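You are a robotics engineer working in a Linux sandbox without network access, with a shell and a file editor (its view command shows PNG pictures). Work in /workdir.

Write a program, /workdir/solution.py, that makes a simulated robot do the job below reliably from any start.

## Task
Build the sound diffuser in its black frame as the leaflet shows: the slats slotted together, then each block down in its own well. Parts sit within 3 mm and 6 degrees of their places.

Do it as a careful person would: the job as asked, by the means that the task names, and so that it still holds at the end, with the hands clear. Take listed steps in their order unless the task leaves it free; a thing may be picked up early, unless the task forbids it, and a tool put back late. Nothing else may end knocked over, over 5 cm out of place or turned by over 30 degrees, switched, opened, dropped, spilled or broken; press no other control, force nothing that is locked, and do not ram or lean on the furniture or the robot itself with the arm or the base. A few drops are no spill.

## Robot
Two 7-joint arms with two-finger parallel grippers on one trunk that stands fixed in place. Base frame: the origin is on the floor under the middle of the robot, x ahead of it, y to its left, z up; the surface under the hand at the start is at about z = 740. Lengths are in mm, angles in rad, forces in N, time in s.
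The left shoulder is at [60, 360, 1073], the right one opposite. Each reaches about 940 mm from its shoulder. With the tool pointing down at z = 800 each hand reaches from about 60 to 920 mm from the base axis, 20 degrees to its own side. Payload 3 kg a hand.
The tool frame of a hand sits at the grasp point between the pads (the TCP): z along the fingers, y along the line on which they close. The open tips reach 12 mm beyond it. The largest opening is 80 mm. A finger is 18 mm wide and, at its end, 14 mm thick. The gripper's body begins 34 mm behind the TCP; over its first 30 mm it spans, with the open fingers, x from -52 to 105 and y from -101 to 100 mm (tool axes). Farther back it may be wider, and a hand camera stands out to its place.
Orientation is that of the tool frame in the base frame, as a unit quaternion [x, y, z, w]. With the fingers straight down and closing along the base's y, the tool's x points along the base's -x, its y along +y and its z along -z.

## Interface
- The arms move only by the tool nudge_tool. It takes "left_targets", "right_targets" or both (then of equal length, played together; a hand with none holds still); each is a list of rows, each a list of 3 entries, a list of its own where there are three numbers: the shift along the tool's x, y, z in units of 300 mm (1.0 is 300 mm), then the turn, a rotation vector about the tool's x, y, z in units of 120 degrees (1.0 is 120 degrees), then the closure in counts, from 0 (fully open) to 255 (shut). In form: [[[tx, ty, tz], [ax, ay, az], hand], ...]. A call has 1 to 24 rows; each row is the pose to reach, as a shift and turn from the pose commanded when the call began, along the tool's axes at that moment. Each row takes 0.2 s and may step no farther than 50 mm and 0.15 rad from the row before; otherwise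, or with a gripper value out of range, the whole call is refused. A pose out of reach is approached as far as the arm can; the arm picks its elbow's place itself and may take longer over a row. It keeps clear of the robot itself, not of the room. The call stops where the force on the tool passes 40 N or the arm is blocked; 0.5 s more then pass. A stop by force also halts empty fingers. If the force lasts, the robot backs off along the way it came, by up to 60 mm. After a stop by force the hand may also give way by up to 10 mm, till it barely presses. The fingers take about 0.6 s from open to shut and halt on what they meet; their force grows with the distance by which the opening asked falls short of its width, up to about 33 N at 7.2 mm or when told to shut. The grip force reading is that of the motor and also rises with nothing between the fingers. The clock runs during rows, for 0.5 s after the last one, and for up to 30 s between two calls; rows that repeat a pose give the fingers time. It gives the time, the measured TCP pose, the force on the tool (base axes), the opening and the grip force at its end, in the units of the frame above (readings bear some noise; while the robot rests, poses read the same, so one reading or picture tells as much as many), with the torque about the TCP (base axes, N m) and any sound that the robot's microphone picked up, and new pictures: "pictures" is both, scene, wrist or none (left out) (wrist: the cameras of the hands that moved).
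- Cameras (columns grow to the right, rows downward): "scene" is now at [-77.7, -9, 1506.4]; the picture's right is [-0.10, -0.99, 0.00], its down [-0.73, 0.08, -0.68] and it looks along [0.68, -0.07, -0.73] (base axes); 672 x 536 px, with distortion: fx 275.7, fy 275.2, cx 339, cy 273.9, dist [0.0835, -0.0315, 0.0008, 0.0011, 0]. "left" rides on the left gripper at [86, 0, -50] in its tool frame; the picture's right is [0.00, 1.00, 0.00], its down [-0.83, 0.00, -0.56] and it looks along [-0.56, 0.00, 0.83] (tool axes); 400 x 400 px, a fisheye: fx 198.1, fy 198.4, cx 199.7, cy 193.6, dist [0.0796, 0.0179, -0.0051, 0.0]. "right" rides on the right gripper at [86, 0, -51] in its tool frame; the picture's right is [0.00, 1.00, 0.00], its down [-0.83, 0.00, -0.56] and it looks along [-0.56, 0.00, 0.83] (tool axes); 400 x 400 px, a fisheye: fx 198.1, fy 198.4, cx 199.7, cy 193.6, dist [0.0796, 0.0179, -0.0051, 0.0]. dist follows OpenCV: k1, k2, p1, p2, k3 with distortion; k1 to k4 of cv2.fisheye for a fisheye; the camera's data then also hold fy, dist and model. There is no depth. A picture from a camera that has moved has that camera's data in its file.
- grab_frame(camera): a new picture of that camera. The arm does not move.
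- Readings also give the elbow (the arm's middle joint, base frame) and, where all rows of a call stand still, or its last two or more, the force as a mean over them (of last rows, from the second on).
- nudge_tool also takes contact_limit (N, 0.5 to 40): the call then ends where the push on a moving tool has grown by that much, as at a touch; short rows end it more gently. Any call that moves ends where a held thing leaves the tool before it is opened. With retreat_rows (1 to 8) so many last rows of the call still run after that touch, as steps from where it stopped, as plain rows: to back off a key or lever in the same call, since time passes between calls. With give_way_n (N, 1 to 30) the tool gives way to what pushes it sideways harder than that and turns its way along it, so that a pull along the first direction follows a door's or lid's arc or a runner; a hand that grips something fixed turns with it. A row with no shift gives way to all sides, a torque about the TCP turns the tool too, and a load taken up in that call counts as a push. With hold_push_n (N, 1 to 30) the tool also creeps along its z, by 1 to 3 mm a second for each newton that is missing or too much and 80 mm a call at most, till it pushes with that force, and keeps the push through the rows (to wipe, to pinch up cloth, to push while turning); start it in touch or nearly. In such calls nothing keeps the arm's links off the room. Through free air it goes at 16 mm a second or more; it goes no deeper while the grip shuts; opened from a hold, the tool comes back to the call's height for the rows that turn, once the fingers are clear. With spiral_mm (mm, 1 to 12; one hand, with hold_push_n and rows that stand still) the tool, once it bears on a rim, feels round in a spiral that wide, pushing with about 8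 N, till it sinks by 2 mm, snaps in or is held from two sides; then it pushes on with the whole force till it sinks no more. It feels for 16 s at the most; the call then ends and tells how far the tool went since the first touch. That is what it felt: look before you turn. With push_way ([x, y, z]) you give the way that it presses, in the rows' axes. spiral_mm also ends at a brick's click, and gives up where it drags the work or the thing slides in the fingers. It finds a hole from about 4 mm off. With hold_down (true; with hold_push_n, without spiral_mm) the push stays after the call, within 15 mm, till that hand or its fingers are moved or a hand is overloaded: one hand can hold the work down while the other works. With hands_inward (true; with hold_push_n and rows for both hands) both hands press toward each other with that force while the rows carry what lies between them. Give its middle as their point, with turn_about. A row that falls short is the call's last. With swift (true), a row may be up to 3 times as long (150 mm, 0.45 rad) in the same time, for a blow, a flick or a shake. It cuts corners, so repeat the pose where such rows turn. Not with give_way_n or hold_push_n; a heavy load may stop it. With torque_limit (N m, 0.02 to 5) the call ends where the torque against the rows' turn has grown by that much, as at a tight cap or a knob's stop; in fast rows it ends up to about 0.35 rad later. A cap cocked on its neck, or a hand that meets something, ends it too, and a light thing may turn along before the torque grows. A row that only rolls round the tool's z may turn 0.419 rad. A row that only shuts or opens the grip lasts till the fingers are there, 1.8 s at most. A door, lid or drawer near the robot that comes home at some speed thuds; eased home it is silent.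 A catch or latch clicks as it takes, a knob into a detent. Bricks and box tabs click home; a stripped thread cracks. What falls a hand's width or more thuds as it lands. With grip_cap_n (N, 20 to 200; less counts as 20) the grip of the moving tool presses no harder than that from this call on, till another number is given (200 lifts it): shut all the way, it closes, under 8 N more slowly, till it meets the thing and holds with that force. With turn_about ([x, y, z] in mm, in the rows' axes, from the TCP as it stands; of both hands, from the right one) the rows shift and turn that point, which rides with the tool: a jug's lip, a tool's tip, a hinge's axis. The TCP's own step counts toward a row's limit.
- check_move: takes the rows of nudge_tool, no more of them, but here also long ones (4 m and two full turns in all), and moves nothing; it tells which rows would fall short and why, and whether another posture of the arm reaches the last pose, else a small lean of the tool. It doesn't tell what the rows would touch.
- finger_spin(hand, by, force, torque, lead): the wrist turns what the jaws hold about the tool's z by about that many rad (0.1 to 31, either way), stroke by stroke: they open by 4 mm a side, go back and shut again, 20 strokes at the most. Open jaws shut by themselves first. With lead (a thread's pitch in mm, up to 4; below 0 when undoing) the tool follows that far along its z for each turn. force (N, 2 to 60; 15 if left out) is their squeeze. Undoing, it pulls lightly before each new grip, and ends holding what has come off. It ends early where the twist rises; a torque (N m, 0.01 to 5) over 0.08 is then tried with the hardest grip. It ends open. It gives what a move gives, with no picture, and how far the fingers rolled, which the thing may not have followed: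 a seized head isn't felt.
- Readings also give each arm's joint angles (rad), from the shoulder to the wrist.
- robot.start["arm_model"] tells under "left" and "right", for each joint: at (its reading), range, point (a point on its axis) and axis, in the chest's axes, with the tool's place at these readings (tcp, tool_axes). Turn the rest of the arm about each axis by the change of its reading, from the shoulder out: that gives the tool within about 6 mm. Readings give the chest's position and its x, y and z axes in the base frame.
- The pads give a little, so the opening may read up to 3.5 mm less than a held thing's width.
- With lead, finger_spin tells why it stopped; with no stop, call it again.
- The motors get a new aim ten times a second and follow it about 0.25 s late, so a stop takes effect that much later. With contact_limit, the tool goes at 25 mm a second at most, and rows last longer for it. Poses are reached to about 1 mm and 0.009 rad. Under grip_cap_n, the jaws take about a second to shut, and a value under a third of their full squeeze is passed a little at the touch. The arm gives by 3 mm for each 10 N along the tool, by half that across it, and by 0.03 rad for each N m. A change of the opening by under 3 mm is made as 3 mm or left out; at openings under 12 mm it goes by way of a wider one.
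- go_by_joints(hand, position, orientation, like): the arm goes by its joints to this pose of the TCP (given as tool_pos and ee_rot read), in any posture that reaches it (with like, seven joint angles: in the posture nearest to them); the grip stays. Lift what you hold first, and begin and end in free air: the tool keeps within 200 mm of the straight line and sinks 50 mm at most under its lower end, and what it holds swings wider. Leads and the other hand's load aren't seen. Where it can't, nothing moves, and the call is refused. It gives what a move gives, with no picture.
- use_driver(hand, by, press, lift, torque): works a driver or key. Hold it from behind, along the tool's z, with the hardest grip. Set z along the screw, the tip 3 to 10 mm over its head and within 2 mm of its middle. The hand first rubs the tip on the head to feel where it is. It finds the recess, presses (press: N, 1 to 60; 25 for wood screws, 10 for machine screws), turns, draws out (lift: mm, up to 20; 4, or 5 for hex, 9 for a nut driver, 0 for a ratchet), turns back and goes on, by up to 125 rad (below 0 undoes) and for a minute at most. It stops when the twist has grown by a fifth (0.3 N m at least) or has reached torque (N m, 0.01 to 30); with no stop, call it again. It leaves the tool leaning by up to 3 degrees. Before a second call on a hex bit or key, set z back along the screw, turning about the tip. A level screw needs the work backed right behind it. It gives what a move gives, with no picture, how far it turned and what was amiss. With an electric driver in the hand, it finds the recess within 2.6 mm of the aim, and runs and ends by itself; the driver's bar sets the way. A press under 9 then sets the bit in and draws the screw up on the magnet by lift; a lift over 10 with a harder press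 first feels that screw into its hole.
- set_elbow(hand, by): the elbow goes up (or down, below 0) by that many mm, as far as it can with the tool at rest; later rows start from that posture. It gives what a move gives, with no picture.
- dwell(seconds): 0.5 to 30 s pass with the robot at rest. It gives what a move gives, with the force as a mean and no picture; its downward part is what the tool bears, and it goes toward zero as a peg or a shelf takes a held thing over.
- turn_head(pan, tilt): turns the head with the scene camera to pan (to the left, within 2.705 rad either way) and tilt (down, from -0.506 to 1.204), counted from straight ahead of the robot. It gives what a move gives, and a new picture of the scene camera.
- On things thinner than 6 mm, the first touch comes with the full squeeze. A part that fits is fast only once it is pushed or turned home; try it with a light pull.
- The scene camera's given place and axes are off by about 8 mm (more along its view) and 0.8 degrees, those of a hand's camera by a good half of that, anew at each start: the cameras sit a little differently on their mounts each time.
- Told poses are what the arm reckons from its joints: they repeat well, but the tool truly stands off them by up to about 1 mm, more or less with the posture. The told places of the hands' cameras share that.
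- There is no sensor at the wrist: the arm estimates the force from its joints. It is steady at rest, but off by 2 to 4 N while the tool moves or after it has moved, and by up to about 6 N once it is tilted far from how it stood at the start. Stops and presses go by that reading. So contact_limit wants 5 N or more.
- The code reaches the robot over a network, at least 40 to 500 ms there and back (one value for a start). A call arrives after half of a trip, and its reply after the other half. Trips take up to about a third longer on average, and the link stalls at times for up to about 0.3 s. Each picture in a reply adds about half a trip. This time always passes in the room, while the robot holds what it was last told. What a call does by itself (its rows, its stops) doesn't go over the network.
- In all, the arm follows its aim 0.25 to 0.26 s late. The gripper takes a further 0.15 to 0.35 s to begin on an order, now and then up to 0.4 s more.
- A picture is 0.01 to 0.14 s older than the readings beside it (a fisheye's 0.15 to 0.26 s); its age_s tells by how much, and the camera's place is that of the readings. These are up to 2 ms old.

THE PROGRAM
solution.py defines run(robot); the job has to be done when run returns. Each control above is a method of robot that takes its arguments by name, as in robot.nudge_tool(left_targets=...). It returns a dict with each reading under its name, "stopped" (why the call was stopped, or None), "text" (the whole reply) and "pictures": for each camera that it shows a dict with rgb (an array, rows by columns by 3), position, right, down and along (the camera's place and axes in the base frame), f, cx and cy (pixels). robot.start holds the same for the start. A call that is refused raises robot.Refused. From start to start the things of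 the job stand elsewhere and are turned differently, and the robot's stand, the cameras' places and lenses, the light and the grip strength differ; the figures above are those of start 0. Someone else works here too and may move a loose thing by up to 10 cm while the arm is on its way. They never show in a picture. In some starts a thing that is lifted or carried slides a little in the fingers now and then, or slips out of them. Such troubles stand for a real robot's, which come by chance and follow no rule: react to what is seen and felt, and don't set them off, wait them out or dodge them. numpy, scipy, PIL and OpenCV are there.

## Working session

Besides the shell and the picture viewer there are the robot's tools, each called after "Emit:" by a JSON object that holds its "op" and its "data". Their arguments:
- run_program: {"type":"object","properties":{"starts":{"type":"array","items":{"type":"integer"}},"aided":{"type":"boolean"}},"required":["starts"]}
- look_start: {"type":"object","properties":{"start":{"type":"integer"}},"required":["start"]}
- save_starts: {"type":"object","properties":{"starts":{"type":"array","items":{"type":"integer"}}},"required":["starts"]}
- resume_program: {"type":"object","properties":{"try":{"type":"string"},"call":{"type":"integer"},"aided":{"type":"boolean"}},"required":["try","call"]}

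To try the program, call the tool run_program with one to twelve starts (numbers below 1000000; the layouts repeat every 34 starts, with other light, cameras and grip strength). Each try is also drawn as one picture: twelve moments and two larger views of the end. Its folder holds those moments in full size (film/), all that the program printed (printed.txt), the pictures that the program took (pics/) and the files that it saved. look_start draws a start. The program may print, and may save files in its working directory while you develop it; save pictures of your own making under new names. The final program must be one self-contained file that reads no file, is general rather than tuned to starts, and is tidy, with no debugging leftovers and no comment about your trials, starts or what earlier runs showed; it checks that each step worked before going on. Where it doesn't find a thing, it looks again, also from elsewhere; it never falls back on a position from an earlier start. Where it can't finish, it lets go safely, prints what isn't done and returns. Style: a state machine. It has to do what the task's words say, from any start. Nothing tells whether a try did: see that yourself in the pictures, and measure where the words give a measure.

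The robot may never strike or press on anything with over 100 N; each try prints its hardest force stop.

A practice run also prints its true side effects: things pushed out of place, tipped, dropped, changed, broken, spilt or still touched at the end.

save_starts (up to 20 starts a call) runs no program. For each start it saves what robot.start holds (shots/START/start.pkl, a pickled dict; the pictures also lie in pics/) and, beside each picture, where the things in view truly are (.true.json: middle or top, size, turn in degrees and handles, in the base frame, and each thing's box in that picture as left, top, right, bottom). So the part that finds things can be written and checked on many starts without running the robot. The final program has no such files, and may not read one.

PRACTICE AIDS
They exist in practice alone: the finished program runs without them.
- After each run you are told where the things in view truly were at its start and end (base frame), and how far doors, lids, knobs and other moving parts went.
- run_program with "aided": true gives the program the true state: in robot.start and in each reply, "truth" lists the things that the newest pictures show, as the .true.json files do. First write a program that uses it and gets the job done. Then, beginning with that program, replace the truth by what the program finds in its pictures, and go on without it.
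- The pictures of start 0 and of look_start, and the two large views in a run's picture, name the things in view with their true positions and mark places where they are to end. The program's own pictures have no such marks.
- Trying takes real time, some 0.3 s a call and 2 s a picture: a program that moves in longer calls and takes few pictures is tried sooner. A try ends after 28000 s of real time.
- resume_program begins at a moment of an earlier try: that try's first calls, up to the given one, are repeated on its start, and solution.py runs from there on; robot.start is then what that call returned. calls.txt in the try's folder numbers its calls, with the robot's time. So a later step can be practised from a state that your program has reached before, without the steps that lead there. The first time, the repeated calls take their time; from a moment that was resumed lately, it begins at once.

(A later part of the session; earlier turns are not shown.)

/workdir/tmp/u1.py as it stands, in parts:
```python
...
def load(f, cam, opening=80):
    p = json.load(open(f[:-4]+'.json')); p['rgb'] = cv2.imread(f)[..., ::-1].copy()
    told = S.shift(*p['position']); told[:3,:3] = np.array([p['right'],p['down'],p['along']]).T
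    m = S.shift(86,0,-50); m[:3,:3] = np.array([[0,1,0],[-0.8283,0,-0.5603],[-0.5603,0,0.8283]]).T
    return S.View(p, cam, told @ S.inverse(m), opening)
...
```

Emit:
{"op": "run_program", "data": {"starts": [179,180,181,182,183,184,185,186,187,188,189,190]}}

```text
start 179: the program ran to its end; ended at 998 s after 371 calls; force stops 0; side effects: none; picture: runs/050_start179/film.png
truly, at the start (base frame, mm): long slat middle [684.0, 255.0, 758.0], turned -90.0 degrees; long slat middle [720.0, 255.0, 758.0], turned -90.0 degrees; short slat middle [540.0, 255.0, 758.0], turned -90.0 degrees; short slat middle [576.0, 255.0, 758.0], turned -90.0 degrees; short slat middle [612.0, 255.0, 758.0], turned -90.0 degrees; short slat middle [648.0, 255.0, 758.0], turned -90.0 degrees; white wooden block middle [565.0, -381.0, 766.0], turned -89.0 degrees; white wooden block middle [411.0, -226.0, 762.0], turned 142.0 degrees; white wooden block middle [577.0, -278.0, 766.0], turned -23.0 degrees; white wooden block middle [635.0, -380.0, 766.0], turned -89.0 degrees; orange wooden block middle [635.0, -310.0, 776.0], turned -89.0 degrees; orange wooden block middle [634.0, -240.0, 776.0], turned -89.0 degrees; orange wooden block middle [705.0, -380.0, 776.0], turned -89.0 degrees; orange wooden block middle [705.0, -310.0, 776.0], turned -89.0 degrees; green wooden block middle [704.0, -240.0, 786.0], turned -89.0 degrees; green wooden block middle [775.0, -379.0, 786.0], turned -89.0 degrees
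truly, at the end (base frame, mm): long slat middle [632.0, -40.0, 772.0], turned -90.0 degrees; short slat middle [610.0, 28.0, 772.0], turned 0.0 degrees; short slat middle [610.0, -18.0, 772.0], turned -180.0 degrees; short slat middle [610.0, -63.0, 772.0], turned 0.0 degrees; short slat middle [610.0, -107.0, 772.0], turned -180.0 degrees; white wooden block middle [654.0, 5.0, 780.0], turned -90.0 degrees; white wooden block middle [564.0, 51.0, 780.0], turned 179.0 degrees; white wooden block middle [610.0, -130.0, 780.0], turned 0.0 degrees; white wooden block middle [565.0, -41.0, 780.0], turned -90.0 degrees; orange wooden block middle [654.0, -85.0, 790.0], turned -90.0 degrees; orange wooden block middle [609.0, 51.0, 790.0], turned -90.0 degrees; orange wooden block middle [564.0, 5.0, 790.0], turned -90.0 degrees; orange wooden block middle [564.0, -130.0, 790.0], turned -90.0 degrees; green wooden block middle [655.0, 50.0, 800.0], turned -90.0 degrees; green wooden block middle [655.0, -129.0, 800.0], turned -91.0 degrees; green wooden block middle [610.0, -85.0, 800.0], turned -90.0 degrees
Placed: long slat, row 1.
Placed: long slat, row 2.
Placed: short slat, column 1.
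Placed: short slat, column 2.
Placed: short slat, column 3.
Placed: short slat, column 4.
Placed: white block, row 1, column 2.
Placed: white block, row 2, column 5.
Placed: white block, row 3, column 1.
Placed: white block, row 3, column 3.
Placed: orange block, row 1, column 4.
Placed: orange block, row 2, column 1.
Placed: orange block, row 3, column 2.
Placed: orange block, row 3, column 5.
Placed: green block, row 1, column 1.
Placed: green block, row 1, column 5.
Placed: green block, row 2, column 4.
Placed: brown block, row 1, column 3.
Placed: brown block, row 2, column 2.
Placed: brown block, row 3, column 4.
The diffuser is built.

start 180: the program ran to its end; ended at 955 s after 401 calls; force stops 0; side effects: none; picture: runs/050_start180/film.png
truly, at the start (base frame, mm): long slat middle [784.0, 205.0, 758.0], turned -90.0 degrees; long slat middle [820.0, 205.0, 758.0], turned -90.0 degrees; short slat middle [640.0, 205.0, 758.0], turned -90.0 degrees; short slat middle [676.0, 205.0, 758.0], turned -90.0 degrees; short slat middle [712.0, 205.0, 758.0], turned -90.0 degrees; short slat middle [748.0, 205.0, 758.0], turned -90.0 degrees; white wooden block middle [655.0, -425.0, 766.0], turned -90.0 degrees; white wooden block middle [559.0, -281.0, 762.0], turned 113.0 degrees; white wooden block middle [484.0, -292.0, 762.0], turned -59.0 degrees; white wooden block middle [725.0, -425.0, 766.0], turned -90.0 degrees; orange wooden block middle [725.0, -355.0, 776.0], turned -90.0 degrees; orange wooden block middle [725.0, -285.0, 776.0], turned -90.0 degrees; orange wooden block middle [795.0, -425.0, 776.0], turned -90.0 degrees; orange wooden block middle [795.0, -355.0, 776.0], turned -90.0 degrees; green wooden block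 middle [795.0, -285.0, 786.0], turned -90.0 degrees; green wooden block middle [865.0, -425.0, 786.0], turned -90.0 degrees
truly, at the end (base frame, mm): long slat middle [731.0, -88.0, 772.0], turned -90.0 degrees; short slat middle [709.0, -21.0, 772.0], turned -180.0 degrees; short slat middle [709.0, -66.0, 772.0], turned -180.0 degrees; short slat middle [709.0, -111.0, 772.0], turned -180.0 degrees; short slat middle [709.0, -156.0, 772.0], turned -179.0 degrees; white wooden block middle [754.0, -44.0, 780.0], turned -90.0 degrees; white wooden block middle [709.0, -180.0, 780.0], turned 90.0 degrees; white wooden block middle [664.0, 1.0, 780.0], turned -90.0 degrees; white wooden block middle [663.0, -89.0, 780.0], turned -89.0 degrees; orange wooden block middle [754.0, -133.0, 790.0], turned -90.0 degrees; orange wooden block middle [708.0, 1.0, 790.0], turned -90.0 degrees; orange wooden block middle [664.0, -44.0, 790.0], turned -89.0 degrees; orange wooden block middle [664.0, -179.0, 790.0], turned -90.0 degrees; green wooden block middle [753.0, 2.0, 800.0], turned -90.0 degrees; green wooden block middle [754.0, -178.0, 800.0], turned -90.0 degrees; green wooden block middle [709.0, -133.0, 800.0], turned -90.0 degrees
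Placed: long slat, row 1.
Placed: long slat, row 2.
Placed: short slat, column 1.
Placed: short slat, column 2.
Placed: short slat, column 3.
Placed: short slat, column 4.
Placed: white block, row 1, column 2.
Placed: white block, row 2, column 5.
Placed: white block, row 3, column 1.
Placed: white block, row 3, column 3.
Placed: orange block, row 1, column 4.
Placed: orange block, row 2, column 1.
Placed: orange block, row 3, column 2.
Placed: orange block, row 3, column 5.
Placed: green block, row 1, column 1.
Placed: green block, row 1, column 5.
Placed: green block, row 2, column 4.
Trouble: the left arm falls short.
Placed: brown block, row 1, column 3.
Placed: brown block, row 2, column 2.
Placed: brown block, row 3, column 4.
The diffuser is built.

start 181: the program ran to its end; ended at 1269 s after 500 calls; force stops 0; side effects: none; picture: runs/050_start181/film.png
truly, at the start (base frame, mm): long slat middle [684.0, 305.0, 758.0], turned -90.0 degrees; long slat middle [720.0, 305.0, 758.0], turned -90.0 degrees; short slat middle [540.0, 305.0, 758.0], turned -90.0 degrees; short slat middle [576.0, 305.0, 758.0], turned -90.0 degrees; short slat middle [612.0, 305.0, 758.0], turned -90.0 degrees; short slat middle [648.0, 305.0, 758.0], turned -90.0 degrees; white wooden block middle [555.0, -325.0, 766.0], turned -90.0 degrees; white wooden block middle [400.0, -119.0, 762.0], turned -106.0 degrees; white wooden block middle [469.0, -204.0, 762.0], turned 94.0 degrees; white wooden block middle [625.0, -325.0, 766.0], turned -90.0 degrees; orange wooden block middle [625.0, -255.0, 776.0], turned -90.0 degrees; orange wooden block middle [625.0, -185.0, 776.0], turned -90.0 degrees; orange wooden block middle [695.0, -325.0,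 776.0], turned -90.0 degrees; orange wooden block middle [695.0, -255.0, 776.0], turned -90.0 degrees; green wooden block middle [695.0, -185.0, 786.0], turned -90.0 degrees; green wooden block middle [765.0, -325.0, 786.0], turned -90.0 degrees
truly, at the end (base frame, mm): long slat middle [632.0, 10.0, 772.0], turned -90.0 degrees; long slat middle [587.0, 10.0, 772.0], turned 90.0 degrees; short slat middle [610.0, 77.0, 772.0], turned 0.0 degrees; short slat middle [610.0, 33.0, 772.0], turned -180.0 degrees; short slat middle [610.0, -13.0, 772.0], turned 0.0 degrees; short slat middle [610.0, -58.0, 772.0], turned -180.0 degrees; white wooden block middle [654.0, 55.0, 780.0], turned -90.0 degrees; white wooden block middle [610.0, -80.0, 780.0], turned -90.0 degrees; white wooden block middle [565.0, 10.0, 780.0], turned 90.0 degrees; white wooden block middle [565.0, 100.0, 780.0], turned -90.0 degrees; orange wooden block middle [654.0, -35.0, 790.0], turned -90.0 degrees; orange wooden block middle [609.0, 101.0, 790.0], turned -90.0 degrees; orange wooden block middle [565.0, 55.0, 790.0], turned -90.0 degrees; orange wooden block middle [564.0, -81.0, 790.0], turned -90.0 degrees; green wooden block middle [655.0, 100.0, 800.0], turned -90.0 degrees; green wooden block middle [655.0, -81.0, 800.0], turned -90.0 degrees
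Placed: long slat, row 1.
Trouble: the part has slipped from the fingers.
Placed: long slat, row 2.
Placed: short slat, column 1.
Placed: short slat, column 2.
Placed: short slat, column 3.
Placed: short slat, column 4.
Trouble: the part has slipped from the fingers.
Placed: white block, row 1, column 2.
Trouble: the part has slipped from the fingers.
Trouble: the fingers have missed the white block.
Placed: white block, row 2, column 5.
Placed: white block, row 3, column 1.
Trouble: the white block is not where it was set down.
Placed: white block, row 3, column 3.
Placed: orange block, row 1, column 4.
Placed: orange block, row 2, column 1.
Placed: orange block, row 3, column 2.
Placed: orange block, row 3, column 5.
Placed: green block, row 1, column 1.
Placed: green block, row 1, column 5.
Placed: green block, row 2, column 4.
Placed: brown block, row 1, column 3.
Placed: brown block, row 2, column 2.
Placed: brown block, row 3, column 4.
The diffuser is built.

start 182: the program ran to its end; ended at 1319 s after 467 calls; force stops 0; side effects: none; picture: runs/050_start182/film.png
truly, at the start (base frame, mm): long slat middle [684.0, 155.0, 758.0], turned -90.0 degrees; long slat middle [720.0, 155.0, 758.0], turned -90.0 degrees; short slat middle [540.0, 155.0, 758.0], turned -90.0 degrees; short slat middle [576.0, 155.0, 758.0], turned -90.0 degrees; short slat middle [612.0, 155.0, 758.0], turned -90.0 degrees; short slat middle [648.0, 155.0, 758.0], turned -90.0 degrees; white wooden block middle [556.0, -470.0, 766.0], turned -88.0 degrees; white wooden block middle [477.0, -298.0, 762.0], turned -136.0 degrees; white wooden block middle [403.0, -400.0, 762.0], turned -42.0 degrees; white wooden block middle [626.0, -467.0, 766.0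], turned -88.0 degrees; orange wooden block middle [624.0, -398.0, 776.0], turned -88.0 degrees; orange wooden block middle [621.0, -328.0, 776.0], turned -88.0 degrees; orange wooden block middle [696.0, -465.0, 776.0], turned -88.0 degrees; orange wooden block middle [694.0, -395.0, 776.0], turned -88.0 degrees; green wooden block middle [691.0, -325.0, 786.0], turned -88.0 degrees; green wooden block middle [766.0, -463.0, 786.0], turned -88.0 degrees
truly, at the end (base frame, mm): long slat middle [633.0, -141.0, 772.0], turned -90.0 degrees; short slat middle [611.0, -73.0, 772.0], turned 0.0 degrees; short slat middle [611.0, -118.0, 772.0], turned 0.0 degrees; short slat middle [611.0, -164.0, 772.0], turned 0.0 degrees; short slat middle [611.0, -208.0, 772.0], turned -180.0 degrees; white wooden block middle [655.0, -96.0, 780.0], turned -90.0 degrees; white wooden block middle [566.0, -51.0, 780.0], turned 180.0 degrees; white wooden block middle [611.0, -231.0, 780.0], turned 0.0 degrees; white wooden block middle [566.0, -141.0, 780.0], turned -90.0 degrees; orange wooden block middle [655.0, -186.0, 790.0], turned -90.0 degrees; orange wooden block middle [611.0, -50.0, 790.0], turned -90.0 degrees; orange wooden block middle [565.0, -96.0, 790.0], turned -90.0 degrees; orange wooden block middle [566.0, -231.0, 790.0], turned -90.0 degrees; green wooden block middle [656.0, -51.0, 800.0], turned -90.0 degrees; green wooden block middle [611.0, -185.0, 800.0], turned -90.0 degrees; green wooden block middle [656.0, -231.0, 800.0], turned -90.0 degrees
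Placed: long slat, row 1.
Placed: long slat, row 2.
Placed: short slat, column 1.
Placed: short slat, column 2.
Placed: short slat, column 3.
Placed: short slat, column 4.
Placed: white block, row 1, column 2.
Placed: white block, row 2, column 5.
Placed: white block, row 3, column 1.
Trouble: the part has slipped from the fingers.
Placed: white block, row 3, column 3.
Placed: orange block, row 1, column 4.
Placed: orange block, row 2, column 1.
Placed: orange block, row 3, column 2.
Placed: orange block, row 3, column 5.
Placed: green block, row 1, column 1.
Placed: green block, row 1, column 5.
Placed: green block, row 2, column 4.
Trouble: the part has slipped from the fingers.
Placed: brown block, row 1, column 3.
Placed: brown block, row 2, column 2.
Trouble: the part has slipped from the fingers.
Trouble: the part has slipped from the fingers.
Placed: brown block, row 3, column 4.
The diffuser is built.

start 183: the program ran to its end; ended at 916 s after 380 calls; force stops 0; side effects: none; picture: runs/050_start183/film.png
truly, at the start (base frame, mm): long slat middle [684.0, 305.0, 758.0], turned -90.0 degrees; long slat middle [720.0, 305.0, 758.0], turned -90.0 degrees; short slat middle [540.0, 305.0, 758.0], turned -90.0 degrees; short slat middle [576.0, 305.0, 758.0], turned -90.0 degrees; short slat middle [612.0, 305.0, 758.0], turned -90.0 degrees; short slat middle [648.0, 305.0, 758.0], turned -90.0 degrees; white wooden block middle [559.0, -352.0, 766.0], turned -85.0 degrees; white wooden block middle [422.0, -167.0, 762.0], turned 69.0 degrees; white wooden block middle [561.0, -215.0, 766.0], turned 108.0 degrees; white wooden block middle [629.0, -347.0, 766.0], turned -85.0 degrees; orange wooden block middle [623.0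, -277.0, 776.0], turned -85.0 degrees; orange wooden block middle [617.0, -207.0, 776.0], turned -85.0 degrees; orange wooden block middle [699.0, -341.0, 776.0], turned -85.0 degrees; orange wooden block middle [693.0, -271.0, 776.0], turned -85.0 degrees; green wooden block middle [687.0, -201.0, 786.0], turned -85.0 degrees; green wooden block middle [768.0, -335.0, 786.0], turned -85.0 degrees
truly, at the end (base frame, mm): long slat middle [632.0, 10.0, 772.0], turned -90.0 degrees; long slat middle [587.0, 10.0, 772.0], turned -90.0 degrees; short slat middle [610.0, 78.0, 772.0], turned 0.0 degrees; short slat middle [610.0, 32.0, 772.0], turned 180.0 degrees; short slat middle [610.0, -12.0, 772.0], turned 0.0 degrees; short slat middle [610.0, -58.0, 772.0], turned 0.0 degrees; white wooden block middle [655.0, 55.0, 780.0], turned -90.0 degrees; white wooden block middle [565.0, 101.0, 780.0], turned 90.0 degrees; white wooden block middle [609.0, -80.0, 780.0], turned 90.0 degrees; white wooden block middle [564.0, 11.0, 780.0], turned -90.0 degrees; orange wooden block middle [655.0, -36.0, 790.0], turned -91.0 degrees; orange wooden block middle [611.0, 100.0, 790.0], turned -91.0 degrees; orange wooden block middle [565.0, 56.0, 790.0], turned -90.0 degrees; orange wooden block middle [564.0, -80.0, 790.0], turned -90.0 degrees; green wooden block middle [656.0, 100.0, 800.0], turned -90.0 degrees; green wooden block middle [655.0, -80.0, 800.0], turned -90.0 degrees
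Placed: long slat, row 1.
Placed: long slat, row 2.
Placed: short slat, column 1.
Placed: short slat, column 2.
Placed: short slat, column 3.
Placed: short slat, column 4.
Placed: white block, row 1, column 2.
Placed: white block, row 2, column 5.
Placed: white block, row 3, column 1.
Placed: white block, row 3, column 3.
Placed: orange block, row 1, column 4.
Placed: orange block, row 2, column 1.
Placed: orange block, row 3, column 2.
Placed: orange block, row 3, column 5.
Placed: green block, row 1, column 1.
Placed: green block, row 1, column 5.
Placed: green block, row 2, column 4.
Placed: brown block, row 1, column 3.
Placed: brown block, row 2, column 2.
Placed: brown block, row 3, column 4.
The diffuser is built.

start 184: the program ran to its end; ended at 934 s after 389 calls; force stops 0; side effects: none; picture: runs/050_start184/film.png
truly, at the start (base frame, mm): long slat middle [734.0, 205.0, 758.0], turned -90.0 degrees; long slat middle [770.0, 205.0, 758.0], turned -90.0 degrees; short slat middle [590.0, 205.0, 758.0], turned -90.0 degrees; short slat middle [626.0, 205.0, 758.0], turned -90.0 degrees; short slat middle [662.0, 205.0, 758.0], turned -90.0 degrees; short slat middle [698.0, 205.0, 758.0], turned -90.0 degrees; white wooden block middle [613.0, -428.0, 766.0], turned -90.0 degrees; white wooden block middle [615.0, -304.0, 766.0], turned -142.0 degrees; white wooden block middle [505.0, -348.0, 762.0], turned 120.0 degrees; white wooden block middle [683.0, -428.0, 766.0], turned -90.0 degrees; orange wooden block middle [684.0, -358.0, 776.0], turned -90.0 degrees; orange wooden block middle [685.0, -288.0, 776.0], turned -90.0 degrees; orange wooden block middle [753.0, -429.0, 776.0], turned -90.0 degrees; orange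 wooden block middle [754.0, -359.0, 776.0], turned -90.0 degrees; green wooden block middle [755.0, -289.0, 786.0], turned -90.0 degrees; green wooden block middle [823.0, -429.0, 786.0], turned -90.0 degrees
truly, at the end (base frame, mm): long slat middle [682.0, -90.0, 772.0], turned -90.0 degrees; long slat middle [638.0, -90.0, 772.0], turned -90.0 degrees; short slat middle [660.0, -22.0, 772.0], turned 180.0 degrees; short slat middle [660.0, -67.0, 772.0], turned 0.0 degrees; short slat middle [660.0, -113.0, 772.0], turned 0.0 degrees; short slat middle [660.0, -157.0, 772.0], turned -180.0 degrees; white wooden block middle [704.0, -45.0, 780.0], turned -90.0 degrees; white wooden block middle [614.0, 0.0, 780.0], turned 180.0 degrees; white wooden block middle [660.0, -180.0, 780.0], turned 90.0 degrees; white wooden block middle [614.0, -91.0, 780.0], turned -90.0 degrees; orange wooden block middle [705.0, -135.0, 790.0], turned -90.0 degrees; orange wooden block middle [660.0, 0.0, 790.0], turned -90.0 degrees; orange wooden block middle [615.0, -45.0, 790.0], turned -90.0 degrees; orange wooden block middle [614.0, -180.0, 790.0], turned -90.0 degrees; green wooden block middle [704.0, 0.0, 800.0], turned -90.0 degrees; green wooden block middle [660.0, -135.0, 800.0], turned -90.0 degrees
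Placed: long slat, row 1.
Placed: long slat, row 2.
Placed: short slat, column 1.
Placed: short slat, column 2.
Placed: short slat, column 3.
Placed: short slat, column 4.
Placed: white block, row 1, column 2.
Placed: white block, row 2, column 5.
Placed: white block, row 3, column 1.
Placed: white block, row 3, column 3.
Placed: orange block, row 1, column 4.
Placed: orange block, row 2, column 1.
Placed: orange block, row 3, column 2.
Placed: orange block, row 3, column 5.
Placed: green block, row 1, column 1.
Placed: green block, row 1, column 5.
Placed: green block, row 2, column 4.
Placed: brown block, row 1, column 3.
Placed: brown block, row 2, column 2.
Placed: brown block, row 3, column 4.
The diffuser is built.

start 185: the program ran to its end; ended at 925 s after 368 calls; force stops 0; side effects: none; picture: runs/050_start185/film.png
truly, at the start (base frame, mm): long slat middle [734.0, 305.0, 758.0], turned -90.0 degrees; long slat middle [770.0, 305.0, 758.0], turned -90.0 degrees; short slat middle [590.0, 305.0, 758.0], turned -90.0 degrees; short slat middle [626.0, 305.0, 758.0], turned -90.0 degrees; short slat middle [662.0, 305.0, 758.0], turned -90.0 degrees; short slat middle [698.0, 305.0, 758.0], turned -90.0 degrees; white wooden block middle [613.0, -352.0, 766.0], turned -91.0 degrees; white wooden block middle [446.0, -169.0, 762.0], turned -137.0 degrees; white wooden block middle [520.0, -129.0, 762.0], turned -133.0 degrees; white wooden block middle [683.0, -352.0, 766.0], turned -91.0 degrees; orange wooden block middle [683.0, -282.0, 776.0], turned -91.0 degrees; orange wooden block middle [684.0, -212.0, 776.0], turned -91.0 degrees; orange wooden block middle [753.0, -353.0, 776.0], turned -91.0 degrees; orange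 wooden block middle [753.0, -283.0, 776.0], turned -91.0 degrees; green wooden block middle [754.0, -213.0, 786.0], turned -91.0 degrees; green wooden block middle [823.0, -354.0, 786.0], turned -91.0 degrees
truly, at the end (base frame, mm): long slat middle [682.0, 10.0, 772.0], turned -90.0 degrees; long slat middle [637.0, 10.0, 772.0], turned -90.0 degrees; short slat middle [660.0, 77.0, 772.0], turned 0.0 degrees; short slat middle [660.0, 32.0, 772.0], turned 0.0 degrees; short slat middle [660.0, -13.0, 772.0], turned 0.0 degrees; short slat middle [660.0, -58.0, 772.0], turned 0.0 degrees; white wooden block middle [705.0, 54.0, 780.0], turned -90.0 degrees; white wooden block middle [659.0, -80.0, 780.0], turned 180.0 degrees; white wooden block middle [615.0, 101.0, 780.0], turned -90.0 degrees; white wooden block middle [614.0, 10.0, 780.0], turned -90.0 degrees; orange wooden block middle [705.0, -36.0, 790.0], turned -90.0 degrees; orange wooden block middle [659.0, 100.0, 790.0], turned -90.0 degrees; orange wooden block middle [614.0, 55.0, 790.0], turned -90.0 degrees; orange wooden block middle [614.0, -81.0, 790.0], turned -90.0 degrees; green wooden block middle [704.0, 100.0, 800.0], turned -90.0 degrees; green wooden block middle [705.0, -81.0, 800.0], turned -90.0 degrees
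Placed: long slat, row 1.
Placed: long slat, row 2.
Placed: short slat, column 1.
Placed: short slat, column 2.
Placed: short slat, column 3.
Placed: short slat, column 4.
Placed: white block, row 1, column 2.
Placed: white block, row 2, column 5.
Placed: white block, row 3, column 1.
Placed: white block, row 3, column 3.
Placed: orange block, row 1, column 4.
Placed: orange block, row 2, column 1.
Placed: orange block, row 3, column 2.
Placed: orange block, row 3, column 5.
Placed: green block, row 1, column 1.
Placed: green block, row 1, column 5.
Placed: green block, row 2, column 4.
Placed: brown block, row 1, column 3.
Placed: brown block, row 2, column 2.
Placed: brown block, row 3, column 4.
The diffuser is built.

start 186: the program ran to its end; ended at 850 s after 371 calls; force stops 0; side effects: none; picture: runs/050_start186/film.png
truly, at the start (base frame, mm): long slat middle [684.0, 205.0, 758.0], turned -90.0 degrees; long slat middle [720.0, 205.0, 758.0], turned -90.0 degrees; short slat middle [540.0, 205.0, 758.0], turned -90.0 degrees; short slat middle [576.0, 205.0, 758.0], turned -90.0 degrees; short slat middle [612.0, 205.0, 758.0], turned -90.0 degrees; short slat middle [648.0, 205.0, 758.0], turned -90.0 degrees; white wooden block middle [561.0, -417.0, 766.0], turned -91.0 degrees; white wooden block middle [553.0, -317.0, 766.0], turned 37.0 degrees; white wooden block middle [474.0, -250.0, 762.0], turned -42.0 degrees; white wooden block middle [631.0, -418.0, 766.0], turned -91.0 degrees; orange wooden block middle [632.0, -348.0, 776.0], turned -91.0 degrees; orange wooden block middle [633.0, -278.0, 776.0], turned -91.0 degrees; orange wooden block middle [700.0, -419.0, 776.0], turned -91.0 degrees; orange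 wooden block middle [701.0, -349.0, 776.0], turned -91.0 degrees; green wooden block middle [703.0, -279.0, 786.0], turned -91.0 degrees; green wooden block middle [770.0, -420.0, 786.0], turned -91.0 degrees
truly, at the end (base frame, mm): long slat middle [633.0, -91.0, 772.0], turned -90.0 degrees; long slat middle [588.0, -91.0, 772.0], turned -90.0 degrees; short slat middle [611.0, -23.0, 772.0], turned 180.0 degrees; short slat middle [611.0, -68.0, 772.0], turned 0.0 degrees; short slat middle [611.0, -113.0, 772.0], turned 0.0 degrees; short slat middle [611.0, -158.0, 772.0], turned 0.0 degrees; white wooden block middle [655.0, -46.0, 780.0], turned -90.0 degrees; white wooden block middle [610.0, -180.0, 780.0], turned 0.0 degrees; white wooden block middle [565.0, 0.0, 780.0], turned 0.0 degrees; white wooden block middle [566.0, -91.0, 780.0], turned -90.0 degrees; orange wooden block middle [655.0, -136.0, 790.0], turned -90.0 degrees; orange wooden block middle [610.0, -1.0, 790.0], turned -90.0 degrees; orange wooden block middle [566.0, -46.0, 790.0], turned -90.0 degrees; orange wooden block middle [565.0, -180.0, 790.0], turned -90.0 degrees; green wooden block middle [656.0, -1.0, 800.0], turned -90.0 degrees; green wooden block middle [656.0, -181.0, 800.0], turned -90.0 degrees
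Placed: long slat, row 1.
Placed: long slat, row 2.
Placed: short slat, column 1.
Placed: short slat, column 2.
Placed: short slat, column 3.
Placed: short slat, column 4.
Placed: white block, row 1, column 2.
Placed: white block, row 2, column 5.
Placed: white block, row 3, column 1.
Placed: white block, row 3, column 3.
Placed: orange block, row 1, column 4.
Placed: orange block, row 2, column 1.
Placed: orange block, row 3, column 2.
Placed: orange block, row 3, column 5.
Placed: green block, row 1, column 1.
Placed: green block, row 1, column 5.
Placed: green block, row 2, column 4.
Placed: brown block, row 1, column 3.
Placed: brown block, row 2, column 2.
Placed: brown block, row 3, column 4.
The diffuser is built.

start 187: the program ran to its end; ended at 928 s after 401 calls; force stops 0; side effects: none; picture: runs/050_start187/film.png
truly, at the start (base frame, mm): long slat middle [734.0, 205.0, 758.0], turned -90.0 degrees; long slat middle [770.0, 205.0, 758.0], turned -90.0 degrees; short slat middle [590.0, 205.0, 758.0], turned -90.0 degrees; short slat middle [626.0, 205.0, 758.0], turned -90.0 degrees; short slat middle [662.0, 205.0, 758.0], turned -90.0 degrees; short slat middle [698.0, 205.0, 758.0], turned -90.0 degrees; white wooden block middle [605.0, -425.0, 766.0], turned -90.0 degrees; white wooden block middle [479.0, -261.0, 762.0], turned 46.0 degrees; white wooden block middle [508.0, -361.0, 762.0], turned 98.0 degrees; white wooden block middle [675.0, -425.0, 766.0], turned -90.0 degrees; orange wooden block middle [675.0, -355.0, 776.0], turned -90.0 degrees; orange wooden block middle [675.0, -285.0, 776.0], turned -90.0 degrees; orange wooden block middle [745.0, -425.0, 776.0], turned -90.0 degrees; orange wooden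 block middle [745.0, -355.0, 776.0], turned -90.0 degrees; green wooden block middle [745.0, -285.0, 786.0], turned -90.0 degrees; green wooden block middle [815.0, -425.0, 786.0], turned -90.0 degrees
truly, at the end (base frame, mm): long slat middle [683.0, -91.0, 772.0], turned -90.0 degrees; short slat middle [660.0, -23.0, 772.0], turned 0.0 degrees; short slat middle [661.0, -68.0, 772.0], turned 0.0 degrees; short slat middle [661.0, -113.0, 772.0], turned 0.0 degrees; short slat middle [661.0, -158.0, 772.0], turned -180.0 degrees; white wooden block middle [661.0, -181.0, 780.0], turned -90.0 degrees; white wooden block middle [617.0, 0.0, 780.0], turned 90.0 degrees; white wooden block middle [706.0, -45.0, 780.0], turned 90.0 degrees; white wooden block middle [615.0, -91.0, 780.0], turned -90.0 degrees; orange wooden block middle [706.0, -135.0, 790.0], turned -90.0 degrees; orange wooden block middle [661.0, 0.0, 790.0], turned -90.0 degrees; orange wooden block middle [617.0, -45.0, 790.0], turned -90.0 degrees; orange wooden block middle [615.0, -181.0, 790.0], turned -90.0 degrees; green wooden block middle [706.0, 0.0, 800.0], turned -90.0 degrees; green wooden block middle [706.0, -181.0, 800.0], turned -90.0 degrees; green wooden block middle [661.0, -135.0, 800.0], turned -90.0 degrees
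Placed: long slat, row 1.
Placed: long slat, row 2.
Placed: short slat, column 1.
Placed: short slat, column 2.
Placed: short slat, column 3.
Placed: short slat, column 4.
Placed: white block, row 1, column 2.
Placed: white block, row 2, column 5.
Placed: white block, row 3, column 1.
Placed: white block, row 3, column 3.
Placed: orange block, row 1, column 4.
Trouble: the fingers have missed the orange block.
Placed: orange block, row 2, column 1.
Placed: orange block, row 3, column 2.
Placed: orange block, row 3, column 5.
Placed: green block, row 1, column 1.
Placed: green block, row 1, column 5.
Placed: green block, row 2, column 4.
Placed: brown block, row 1, column 3.
Placed: brown block, row 2, column 2.
Placed: brown block, row 3, column 4.
The diffuser is built.

start 188: the program ran to its end; ended at 1001 s after 425 calls; force stops 0; side effects: none; picture: runs/050_start188/film.png
truly, at the start (base frame, mm): long slat middle [684.0, 205.0, 758.0], turned -90.0 degrees; long slat middle [720.0, 205.0, 758.0], turned -90.0 degrees; short slat middle [540.0, 205.0, 758.0], turned -90.0 degrees; short slat middle [576.0, 205.0, 758.0], turned -90.0 degrees; short slat middle [612.0, 205.0, 758.0], turned -90.0 degrees; short slat middle [648.0, 205.0, 758.0], turned -90.0 degrees; white wooden block middle [555.0, -425.0, 766.0], turned -90.0 degrees; white wooden block middle [417.0, -335.0, 762.0], turned 128.0 degrees; white wooden block middle [561.0, -272.0, 766.0], turned -163.0 degrees; white wooden block middle [625.0, -425.0, 766.0], turned -90.0 degrees; orange wooden block middle [625.0, -355.0, 776.0], turned -90.0 degrees; orange wooden block middle [625.0, -285.0, 776.0], turned -90.0 degrees; orange wooden block middle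 [695.0, -425.0, 776.0], turned -90.0 degrees; orange wooden block middle [695.0, -355.0, 776.0], turned -90.0 degrees; green wooden block middle [695.0, -285.0, 786.0], turned -90.0 degrees; green wooden block middle [765.0, -425.0, 786.0], turned -90.0 degrees
truly, at the end (base frame, mm): long slat middle [633.0, -90.0, 772.0], turned -90.0 degrees; short slat middle [611.0, -22.0, 772.0], turned 0.0 degrees; short slat middle [611.0, -67.0, 772.0], turned 180.0 degrees; short slat middle [611.0, -113.0, 772.0], turned 0.0 degrees; short slat middle [611.0, -158.0, 772.0], turned 0.0 degrees; white wooden block middle [655.0, -46.0, 780.0], turned -90.0 degrees; white wooden block middle [566.0, 1.0, 780.0], turned 90.0 degrees; white wooden block middle [611.0, -180.0, 780.0], turned -180.0 degrees; white wooden block middle [565.0, -91.0, 780.0], turned -90.0 degrees; orange wooden block middle [655.0, -135.0, 790.0], turned -90.0 degrees; orange wooden block middle [611.0, 1.0, 790.0], turned -90.0 degrees; orange wooden block middle [566.0, -44.0, 790.0], turned -90.0 degrees; orange wooden block middle [566.0, -180.0, 790.0], turned -90.0 degrees; green wooden block middle [655.0, 1.0, 800.0], turned -90.0 degrees; green wooden block middle [656.0, -180.0, 800.0], turned -91.0 degrees; green wooden block middle [610.0, -135.0, 800.0], turned -90.0 degrees
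Placed: long slat, row 1.
Placed: long slat, row 2.
Placed: short slat, column 1.
Placed: short slat, column 2.
Placed: short slat, column 3.
Placed: short slat, column 4.
Placed: white block, row 1, column 2.
Placed: white block, row 2, column 5.
Placed: white block, row 3, column 1.
Placed: white block, row 3, column 3.
Placed: orange block, row 1, column 4.
Placed: orange block, row 2, column 1.
Placed: orange block, row 3, column 2.
Placed: orange block, row 3, column 5.
Placed: green block, row 1, column 1.
Placed: green block, row 1, column 5.
Placed: green block, row 2, column 4.
Placed: brown block, row 1, column 3.
Placed: brown block, row 2, column 2.
Trouble: the part has slipped from the fingers.
Placed: brown block, row 3, column 4.
The diffuser is built.

start 189: the program ran to its end; ended at 910 s after 388 calls; force stops 0; side effects: none; picture: runs/050_start189/film.png
truly, at the start (base frame, mm): long slat middle [734.0, 255.0, 758.0], turned -90.0 degrees; long slat middle [770.0, 255.0, 758.0], turned -90.0 degrees; short slat middle [590.0, 255.0, 758.0], turned -90.0 degrees; short slat middle [626.0, 255.0, 758.0], turned -90.0 degrees; short slat middle [662.0, 255.0, 758.0], turned -90.0 degrees; short slat middle [698.0, 255.0, 758.0], turned -90.0 degrees; white wooden block middle [616.0, -365.0, 766.0], turned -89.0 degrees; white wooden block middle [426.0, -206.0, 762.0], turned -88.0 degrees; white wooden block middle [624.0, -299.0, 766.0], turned -177.0 degrees; white wooden block middle [686.0, -363.0, 766.0], turned -89.0 degrees; orange wooden block middle [684.0, -293.0, 776.0], turned -89.0 degrees; orange wooden block middle [683.0, -223.0, 776.0], turned -89.0 degrees; orange wooden block middle [756.0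, -362.0, 776.0], turned -89.0 degrees; orange wooden block middle [754.0, -292.0, 776.0], turned -89.0 degrees; green wooden block middle [753.0, -222.0, 786.0], turned -89.0 degrees; green wooden block middle [826.0, -361.0, 786.0], turned -89.0 degrees
truly, at the end (base frame, mm): long slat middle [683.0, -40.0, 772.0], turned -90.0 degrees; short slat middle [660.0, 28.0, 772.0], turned 0.0 degrees; short slat middle [660.0, -17.0, 772.0], turned 0.0 degrees; short slat middle [660.0, -63.0, 772.0], turned 0.0 degrees; short slat middle [660.0, -108.0, 772.0], turned -180.0 degrees; white wooden block middle [705.0, 5.0, 780.0], turned -90.0 degrees; white wooden block middle [660.0, -131.0, 780.0], turned -90.0 degrees; white wooden block middle [615.0, 51.0, 780.0], turned 180.0 degrees; white wooden block middle [615.0, -40.0, 780.0], turned -90.0 degrees; orange wooden block middle [706.0, -86.0, 790.0], turned -90.0 degrees; orange wooden block middle [660.0, 51.0, 790.0], turned -90.0 degrees; orange wooden block middle [615.0, 5.0, 790.0], turned -90.0 degrees; orange wooden block middle [615.0, -130.0, 790.0], turned -90.0 degrees; green wooden block middle [706.0, 50.0, 800.0], turned -90.0 degrees; green wooden block middle [706.0, -131.0, 800.0], turned -90.0 degrees; green wooden block middle [660.0, -85.0, 800.0], turned -90.0 degrees
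Placed: long slat, row 1.
Placed: long slat, row 2.
Placed: short slat, column 1.
Placed: short slat, column 2.
Placed: short slat, column 3.
Placed: short slat, column 4.
Placed: white block, row 1, column 2.
Placed: white block, row 2, column 5.
Placed: white block, row 3, column 1.
Placed: white block, row 3, column 3.
Placed: orange block, row 1, column 4.
Placed: orange block, row 2, column 1.
Placed: orange block, row 3, column 2.
Placed: orange block, row 3, column 5.
Placed: green block, row 1, column 1.
Placed: green block, row 1, column 5.
Placed: green block, row 2, column 4.
Placed: brown block, row 1, column 3.
Placed: brown block, row 2, column 2.
Placed: brown block, row 3, column 4.
The diffuser is built.

start 190: the program ran to its end; ended at 1045 s after 423 calls; force stops 0; side effects: none; picture: runs/050_start190/film.png
truly, at the start (base frame, mm): long slat middle [784.0, 205.0, 758.0], turned -90.0 degrees; long slat middle [820.0, 205.0, 758.0], turned -90.0 degrees; short slat middle [640.0, 205.0, 758.0], turned -90.0 degrees; short slat middle [676.0, 205.0, 758.0], turned -90.0 degrees; short slat middle [712.0, 205.0, 758.0], turned -90.0 degrees; short slat middle [748.0, 205.0, 758.0], turned -90.0 degrees; white wooden block middle [655.0, -425.0, 766.0], turned -90.0 degrees; white wooden block middle [575.0, -328.0, 762.0], turned -111.0 degrees; white wooden block middle [655.0, -285.0, 766.0], turned -90.0 degrees; white wooden block middle [725.0, -425.0, 766.0], turned -90.0 degrees; orange wooden block middle [725.0, -355.0, 776.0], turned -90.0 degrees; orange wooden block middle [725.0, -285.0, 776.0], turned -90.0 degrees; orange wooden block middle [795.0, -425.0, 776.0], turned -90.0 degrees; orange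 wooden block middle [795.0, -355.0, 776.0], turned -90.0 degrees; green wooden block middle [795.0, -285.0, 786.0], turned -90.0 degrees; green wooden block middle [865.0, -425.0, 786.0], turned -90.0 degrees
truly, at the end (base frame, mm): long slat middle [733.0, -90.0, 772.0], turned -90.0 degrees; short slat middle [710.0, -22.0, 772.0], turned 0.0 degrees; short slat middle [710.0, -67.0, 772.0], turned -180.0 degrees; short slat middle [711.0, -112.0, 772.0], turned -180.0 degrees; short slat middle [711.0, -157.0, 772.0], turned -180.0 degrees; white wooden block middle [666.0, -90.0, 780.0], turned -90.0 degrees; white wooden block middle [756.0, -45.0, 780.0], turned -89.0 degrees; white wooden block middle [666.0, 0.0, 780.0], turned -90.0 degrees; white wooden block middle [711.0, -180.0, 780.0], turned -90.0 degrees; orange wooden block middle [756.0, -134.0, 790.0], turned -90.0 degrees; orange wooden block middle [710.0, 0.0, 790.0], turned -90.0 degrees; orange wooden block middle [666.0, -45.0, 790.0], turned -90.0 degrees; orange wooden block middle [666.0, -180.0, 790.0], turned -90.0 degrees; green wooden block middle [756.0, 1.0, 800.0], turned -89.0 degrees; green wooden block middle [710.0, -134.0, 800.0], turned -89.0 degrees; green wooden block middle [755.0, -180.0, 800.0], turned -90.0 degrees
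Placed: long slat, row 1.
Placed: long slat, row 2.
Placed: short slat, column 1.
Placed: short slat, column 2.
Placed: short slat, column 3.
Placed: short slat, column 4.
Trouble: the fingers have missed the white block.
Placed: white block, row 1, column 2.
Placed: white block, row 2, column 5.
Placed: white block, row 3, column 1.
Placed: white block, row 3, column 3.
Placed: orange block, row 1, column 4.
Placed: orange block, row 2, column 1.
Placed: orange block, row 3, column 2.
Placed: orange block, row 3, column 5.
Placed: green block, row 1, column 1.
Placed: green block, row 1, column 5.
Placed: green block, row 2, column 4.
Placed: brown block, row 1, column 3.
Placed: brown block, row 2, column 2.
Placed: brown block, row 3, column 4.
The diffuser is built.
```

```bash
cd /workdir; cat tmp/ins.py; ls runs/050_start179 runs/050_start179/film; ls runs/050_start179/pics | tail -8; cat tmp/t47.py
```

```text
# statistics of block insertions over logs
import glob,re,sys,numpy as np
from collections import defaultdict
rows=defaultdict(list)
for f in sorted(glob.glob('runs/0[1234]*/log.txt')):
    run=f.split('/')[1]
    if run[:3]<sys.argv[1]: continue
    kind=None; L=open(f).read().split('\n')
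    for i,l in enumerate(L):
        m=re.match(r'== \w+ (\w+) block, row',l)
        if l.startswith('=='): kind=m and m.group(1); g=[]
        if kind and l.startswith('   grip'): g.append(l)
        if kind and l.startswith('#') and l.endswith('INSERT'):
            t=[x for x in L[i+1:i+4] if 'touch' in x or 'end at' in x]
            num=lambda s:[float(x) for x in re.findall(r'-?\d+\.?\d*',s)]
            a=num(t[0]); e=num([x for x in t if 'end at' in x][0]) if any('end at' in x for x in t) else None
            rows[kind].append((run,l.split()[0],'STOP' in t[0],a[3],a[6],e and e[2],num(g[0]) if g else None, t[1] if len(t)>2 else ''))
for k,r in rows.items():
    lag=np.array([x[3] for x in r]); print(k,len(r),'lag pct',np.percentile(lag,[1,50,90,99]).round(1))
    G=np.array([x[6] for x in r if x[6]]); print('   grip mark',np.percentile(G[:,0],[1,10,50]).round(2),'sd',G[:,1:].std(0).round(2),'mean',G[:,1:].mean(0).round(2))
    for x in r:
        if x[2] or x[3]>1.6 or (x[5] or 0)>2.5: print('   ',x)
runs/050_start179:
calls.txt
film
film.png
pics
printed.txt
solution.py

runs/050_start179/film:
00_0s.png
01_46s.png
02_85s.png
03_126s.png
04_186s.png
05_240s.png
06_336s.png
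07_425s.png
08_588s.png
09_806s.png
10_896s.png
11_998s.png
417_left.json
417_left.png
419_right.json
419_right.png
420_right.json
420_right.png
421_right.json
421_right.png
import glob,re
from collections import Counter
C=Counter()
for f in sorted(glob.glob('runs/0[1234]*/log.txt')):
    run=f.split('/')[1]
    if run[:3]<__import__('sys').argv[1]: continue
    for chunk in open(f).read().split('\n== ')[1:]:
        m=re.match(r'(\w+) (\w+ slat), ',chunk)
        if m and 'end at' in chunk:
            n=chunk.count('end at'); C[m[2],n]+=1
            if n>1: print(run,chunk[:30],[l.strip()[7:] for l in chunk.split('\n') if 'end at' in l])
print(C)
```

View /workdir/runs/050_start182/film.png

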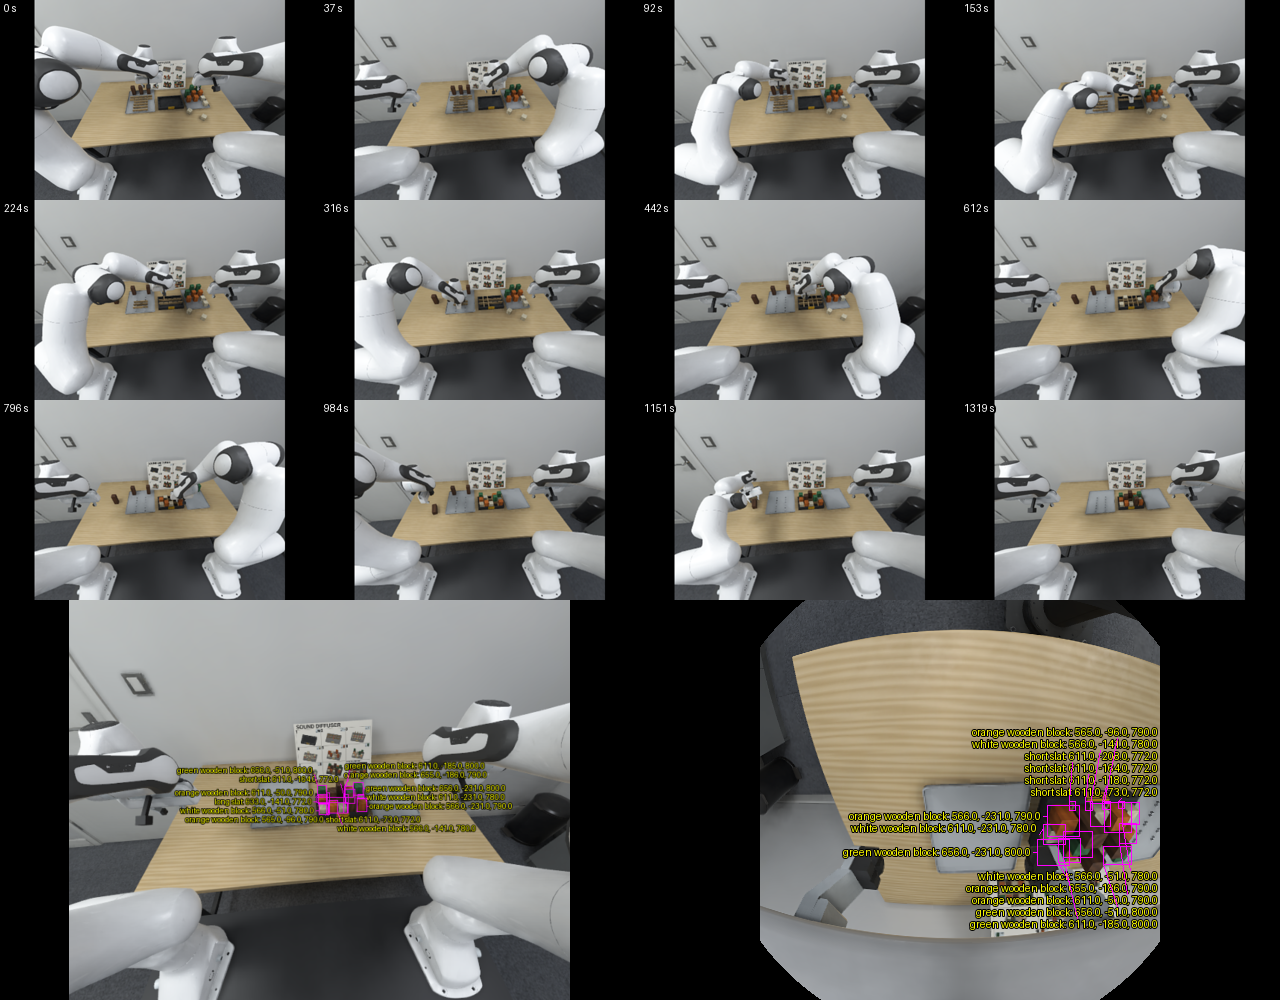

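```bash
cd /workdir; cat runs/050_start179/pics/419_right.json | head -40; grep -n "^class \|^def " solution.py | head -80
```

```text
{"position": [524.6, -39.5, 1009.8], "right": [-0.0029, 1.0, -0.0027], "down": [0.8284, 0.004, 0.56], "along": [0.56, -0.0006, -0.8284], "f": 198.1, "cx": 199.7, "cy": 193.6, "fy": 198.4, "dist": [0.0796, 0.0179, -0.0051, 0.0], "model": "fisheye", "age_s": 0.207}26:def shift(x=0.0, y=0.0, z=0.0):
32:def turn(x=0.0, y=0.0, z=0.0):
39:def step(six):
44:def inverse(pose):
51:def carry(pose, points):
55:def rotation_vector(pose):
59:def distance(a, b):
63:def angle(a, b):
67:def level(pose, height):
72:def unit(vectors):
96:class Shape:
135:def teeth(half_length, slots, width):
142:def slat_shape(length, slots, slots_up):
149:def block_shape(colour, height):
153:def frame_shape():
181:def lying(kind):
186:def lean(pose):
192:def extent(kind, rest):
198:class Body:
231:class Seat:
239:def make_seats():
250:def hand_boxes(opening):
266:def crosses(start, ends, boxes, margin=0.0):
275:def solids(pose, boxes):
283:def gaps(a, b):
321:def log_colour(rgb):
326:def colour_shares(rgb, burnt):
339:def sample(image, pixels):
347:class Camera:
368:class View:
427:class Matches:
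495:def fit(views, bodies, others, place, spreads, reaches):
524:def support(matches):
530:def crosswise_support(matches):
536:def adjust(views, bodies, others, spreads, reaches, axes=None):
549:def nearest(views, body):
556:def coverage(views, body, others):
575:class Plan:
645:class Space:
682:class Dropped(Exception):
686:class Blocked(Exception):
690:class OutOfReach(Blocked):
694:class Arm:
858:class Bench:
1154:class Move:
1185:def landed(part, start, goal, grip):
1198:def rolled(part, pose, slant):
1205:def is_propped(part, pose):
1210:def slants(part, pose):
1217:def gripped_width(part, grip):
1221:def grips(kind, rest):
1240:def entry_height(part):
1245:def way_in(part, grip):
1264:def hand(tool, opening):
1268:def is_from_above(tool):
1273:def lowest_points(rows):
1278:def raised(tool, ceiling, part=None, grip=None):
1286:class Planner:
1468:class State(Enum):
1491:class Job:
1846:def run(robot):
```

```bash
cd /workdir; sed -n 76,95p solution.py; sed -n 160,180p solution.py; cat > tmp/endchk.py <<'E'
import sys,glob,json,cv2,numpy as np
run=sys.argv[1]; C=eval(sys.argv[2]); off=int(sys.argv[3])
tiles=[]
for s,(cx,cy) in C.items():
    f=sorted(glob.glob(f'runs/{run}_start{s}/pics/*.png'))[off]
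    j=json.load(open(f[:-3]+'json')); im=cv2.imread(f)
    R=np.array([j['right'],j['down'],j['along']]); K=np.array([[j['f'],0,j['cx']],[0,j['fy'],j['cy']],[0,0,1]])
    def pr(P):
        q=(np.array(P,float)-j['position'])@R.T
        return cv2.fisheye.projectPoints(q.reshape(-1,1,3),np.zeros(3),np.zeros(3),K,np.array(j['dist']))[0].reshape(-1,2)
    # look from above: the plane of the brown tops, far row up, +y left
    u,v=np.meshgrid(np.arange(440),np.arange(330)); k=0.6
    X=cx+(140-v)*k; Y=cy+(220-u)*k
    m=pr(np.stack([X,Y,np.full_like(X,866.)],-1).reshape(-1,3)).reshape(330,440,2).astype(np.float32)
    t=cv2.remap(im,m[...,0],m[...,1],cv2.INTER_CUBIC)
    t=(255*(t/255.)**0.7).astype(np.uint8)
    for dx,dy in((45,0),(0,45),(-45,-45)):
        a=(int(220-(dy+19)/k),int(140-(dx+19)/k)); b=(int(220-(dy-19)/k),int(140-(dx-19)/k))
        cv2.rectangle(t,a,b,(255,255,0),1)
    cv2.putText(t,str(s),(4,18),0,0.6,(0,0,255),2); tiles.append(t)
cv2.imwrite('tmp/t.png',np.vstack([np.hstack(tiles[i:i+3]) for i in range(0,len(tiles),3)]))
E
rm -f tmp/t.png; python tmp/endchk.py 050 "{179:(610,-40),180:(709,-89),181:(610,10),182:(611,-141),183:(610,10),184:(660,-90),185:(660,10),186:(611,-91),187:(661,-91),188:(611,-90),189:(660,-40),190:(711,-90)}" -3
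```

```text
DOWN = turn(y=np.pi)                # the tool with its fingers straight down

# ---------------------------------------------------------------------------------------------
# The things
# ---------------------------------------------------------------------------------------------

TABLE = 740.0
TRAY = 4.0                          # a tray's floor over the table
FLOOR, RIM = 18.0, 33.0             # the frame's floor and the top of its walls, over the table
PITCH = 45.0                        # from well to well
BLOCK = 38.0                        # a block's width
SLAT_HEIGHT = 28.0

# The leaflet's view from above, with the frame's yellow tab at the bottom, and its steps.
WELLS = (("green", "white", "brown", "orange", "green"),
         ("orange", "brown", None, "green", "white"),
         ("white", "orange", "white", "brown", "orange"))
STEPS = ("long slat", "short slat", "white block", "orange block", "green block", "brown block")


        boxes += [(span(71, 77.5), (-122.5, 122.5), wall), ((-71, 71), span(116, 122.5), wall)]
        boxes += [(span(65, 71), tooth, wall) for tooth in teeth(116, 4, 7.0)]
        boxes += [(tooth, span(110, 116), wall) for tooth in teeth(65, 2, 7.0)]
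    return Shape("black", boxes, spacing=5.0)


SHAPES = {"frame": frame_shape(),
          "outline": Shape("black", frame_shape().hull.transpose(0, 2, 1), spacing=5.0),
          "leaflet": Shape("white", [((0, 10), (-210, 210), (0, 310))], spacing=50.0),
          "holder": Shape("grey", [(lugs, (-7, 7), (-14, -4)) for lugs in ((-50, -40), (40, 50))]),
          "long slat": slat_shape(230.5, 4, slots_up=True),
          "short slat": slat_shape(140.5, 2, slots_up=False),
          "white block": block_shape("white", 45),
          "orange block": block_shape("orange", 65),
          "green block": block_shape("green", 85),
          "brown block": block_shape("brown", 105)}


UPRIGHT = np.eye(4)
```

```bash
cd /workdir; sed -i 's/866\./862.5/' tmp/endchk.py; rm -f tmp/t.png; python tmp/endchk.py 050 "{179:(610,-40),180:(709,-89),181:(610,10),182:(611,-141),183:(610,10),184:(660,-90),185:(660,10),186:(611,-91),187:(661,-91),188:(611,-90),189:(660,-40),190:(711,-90)}" -3
```

```text
(no output)
```

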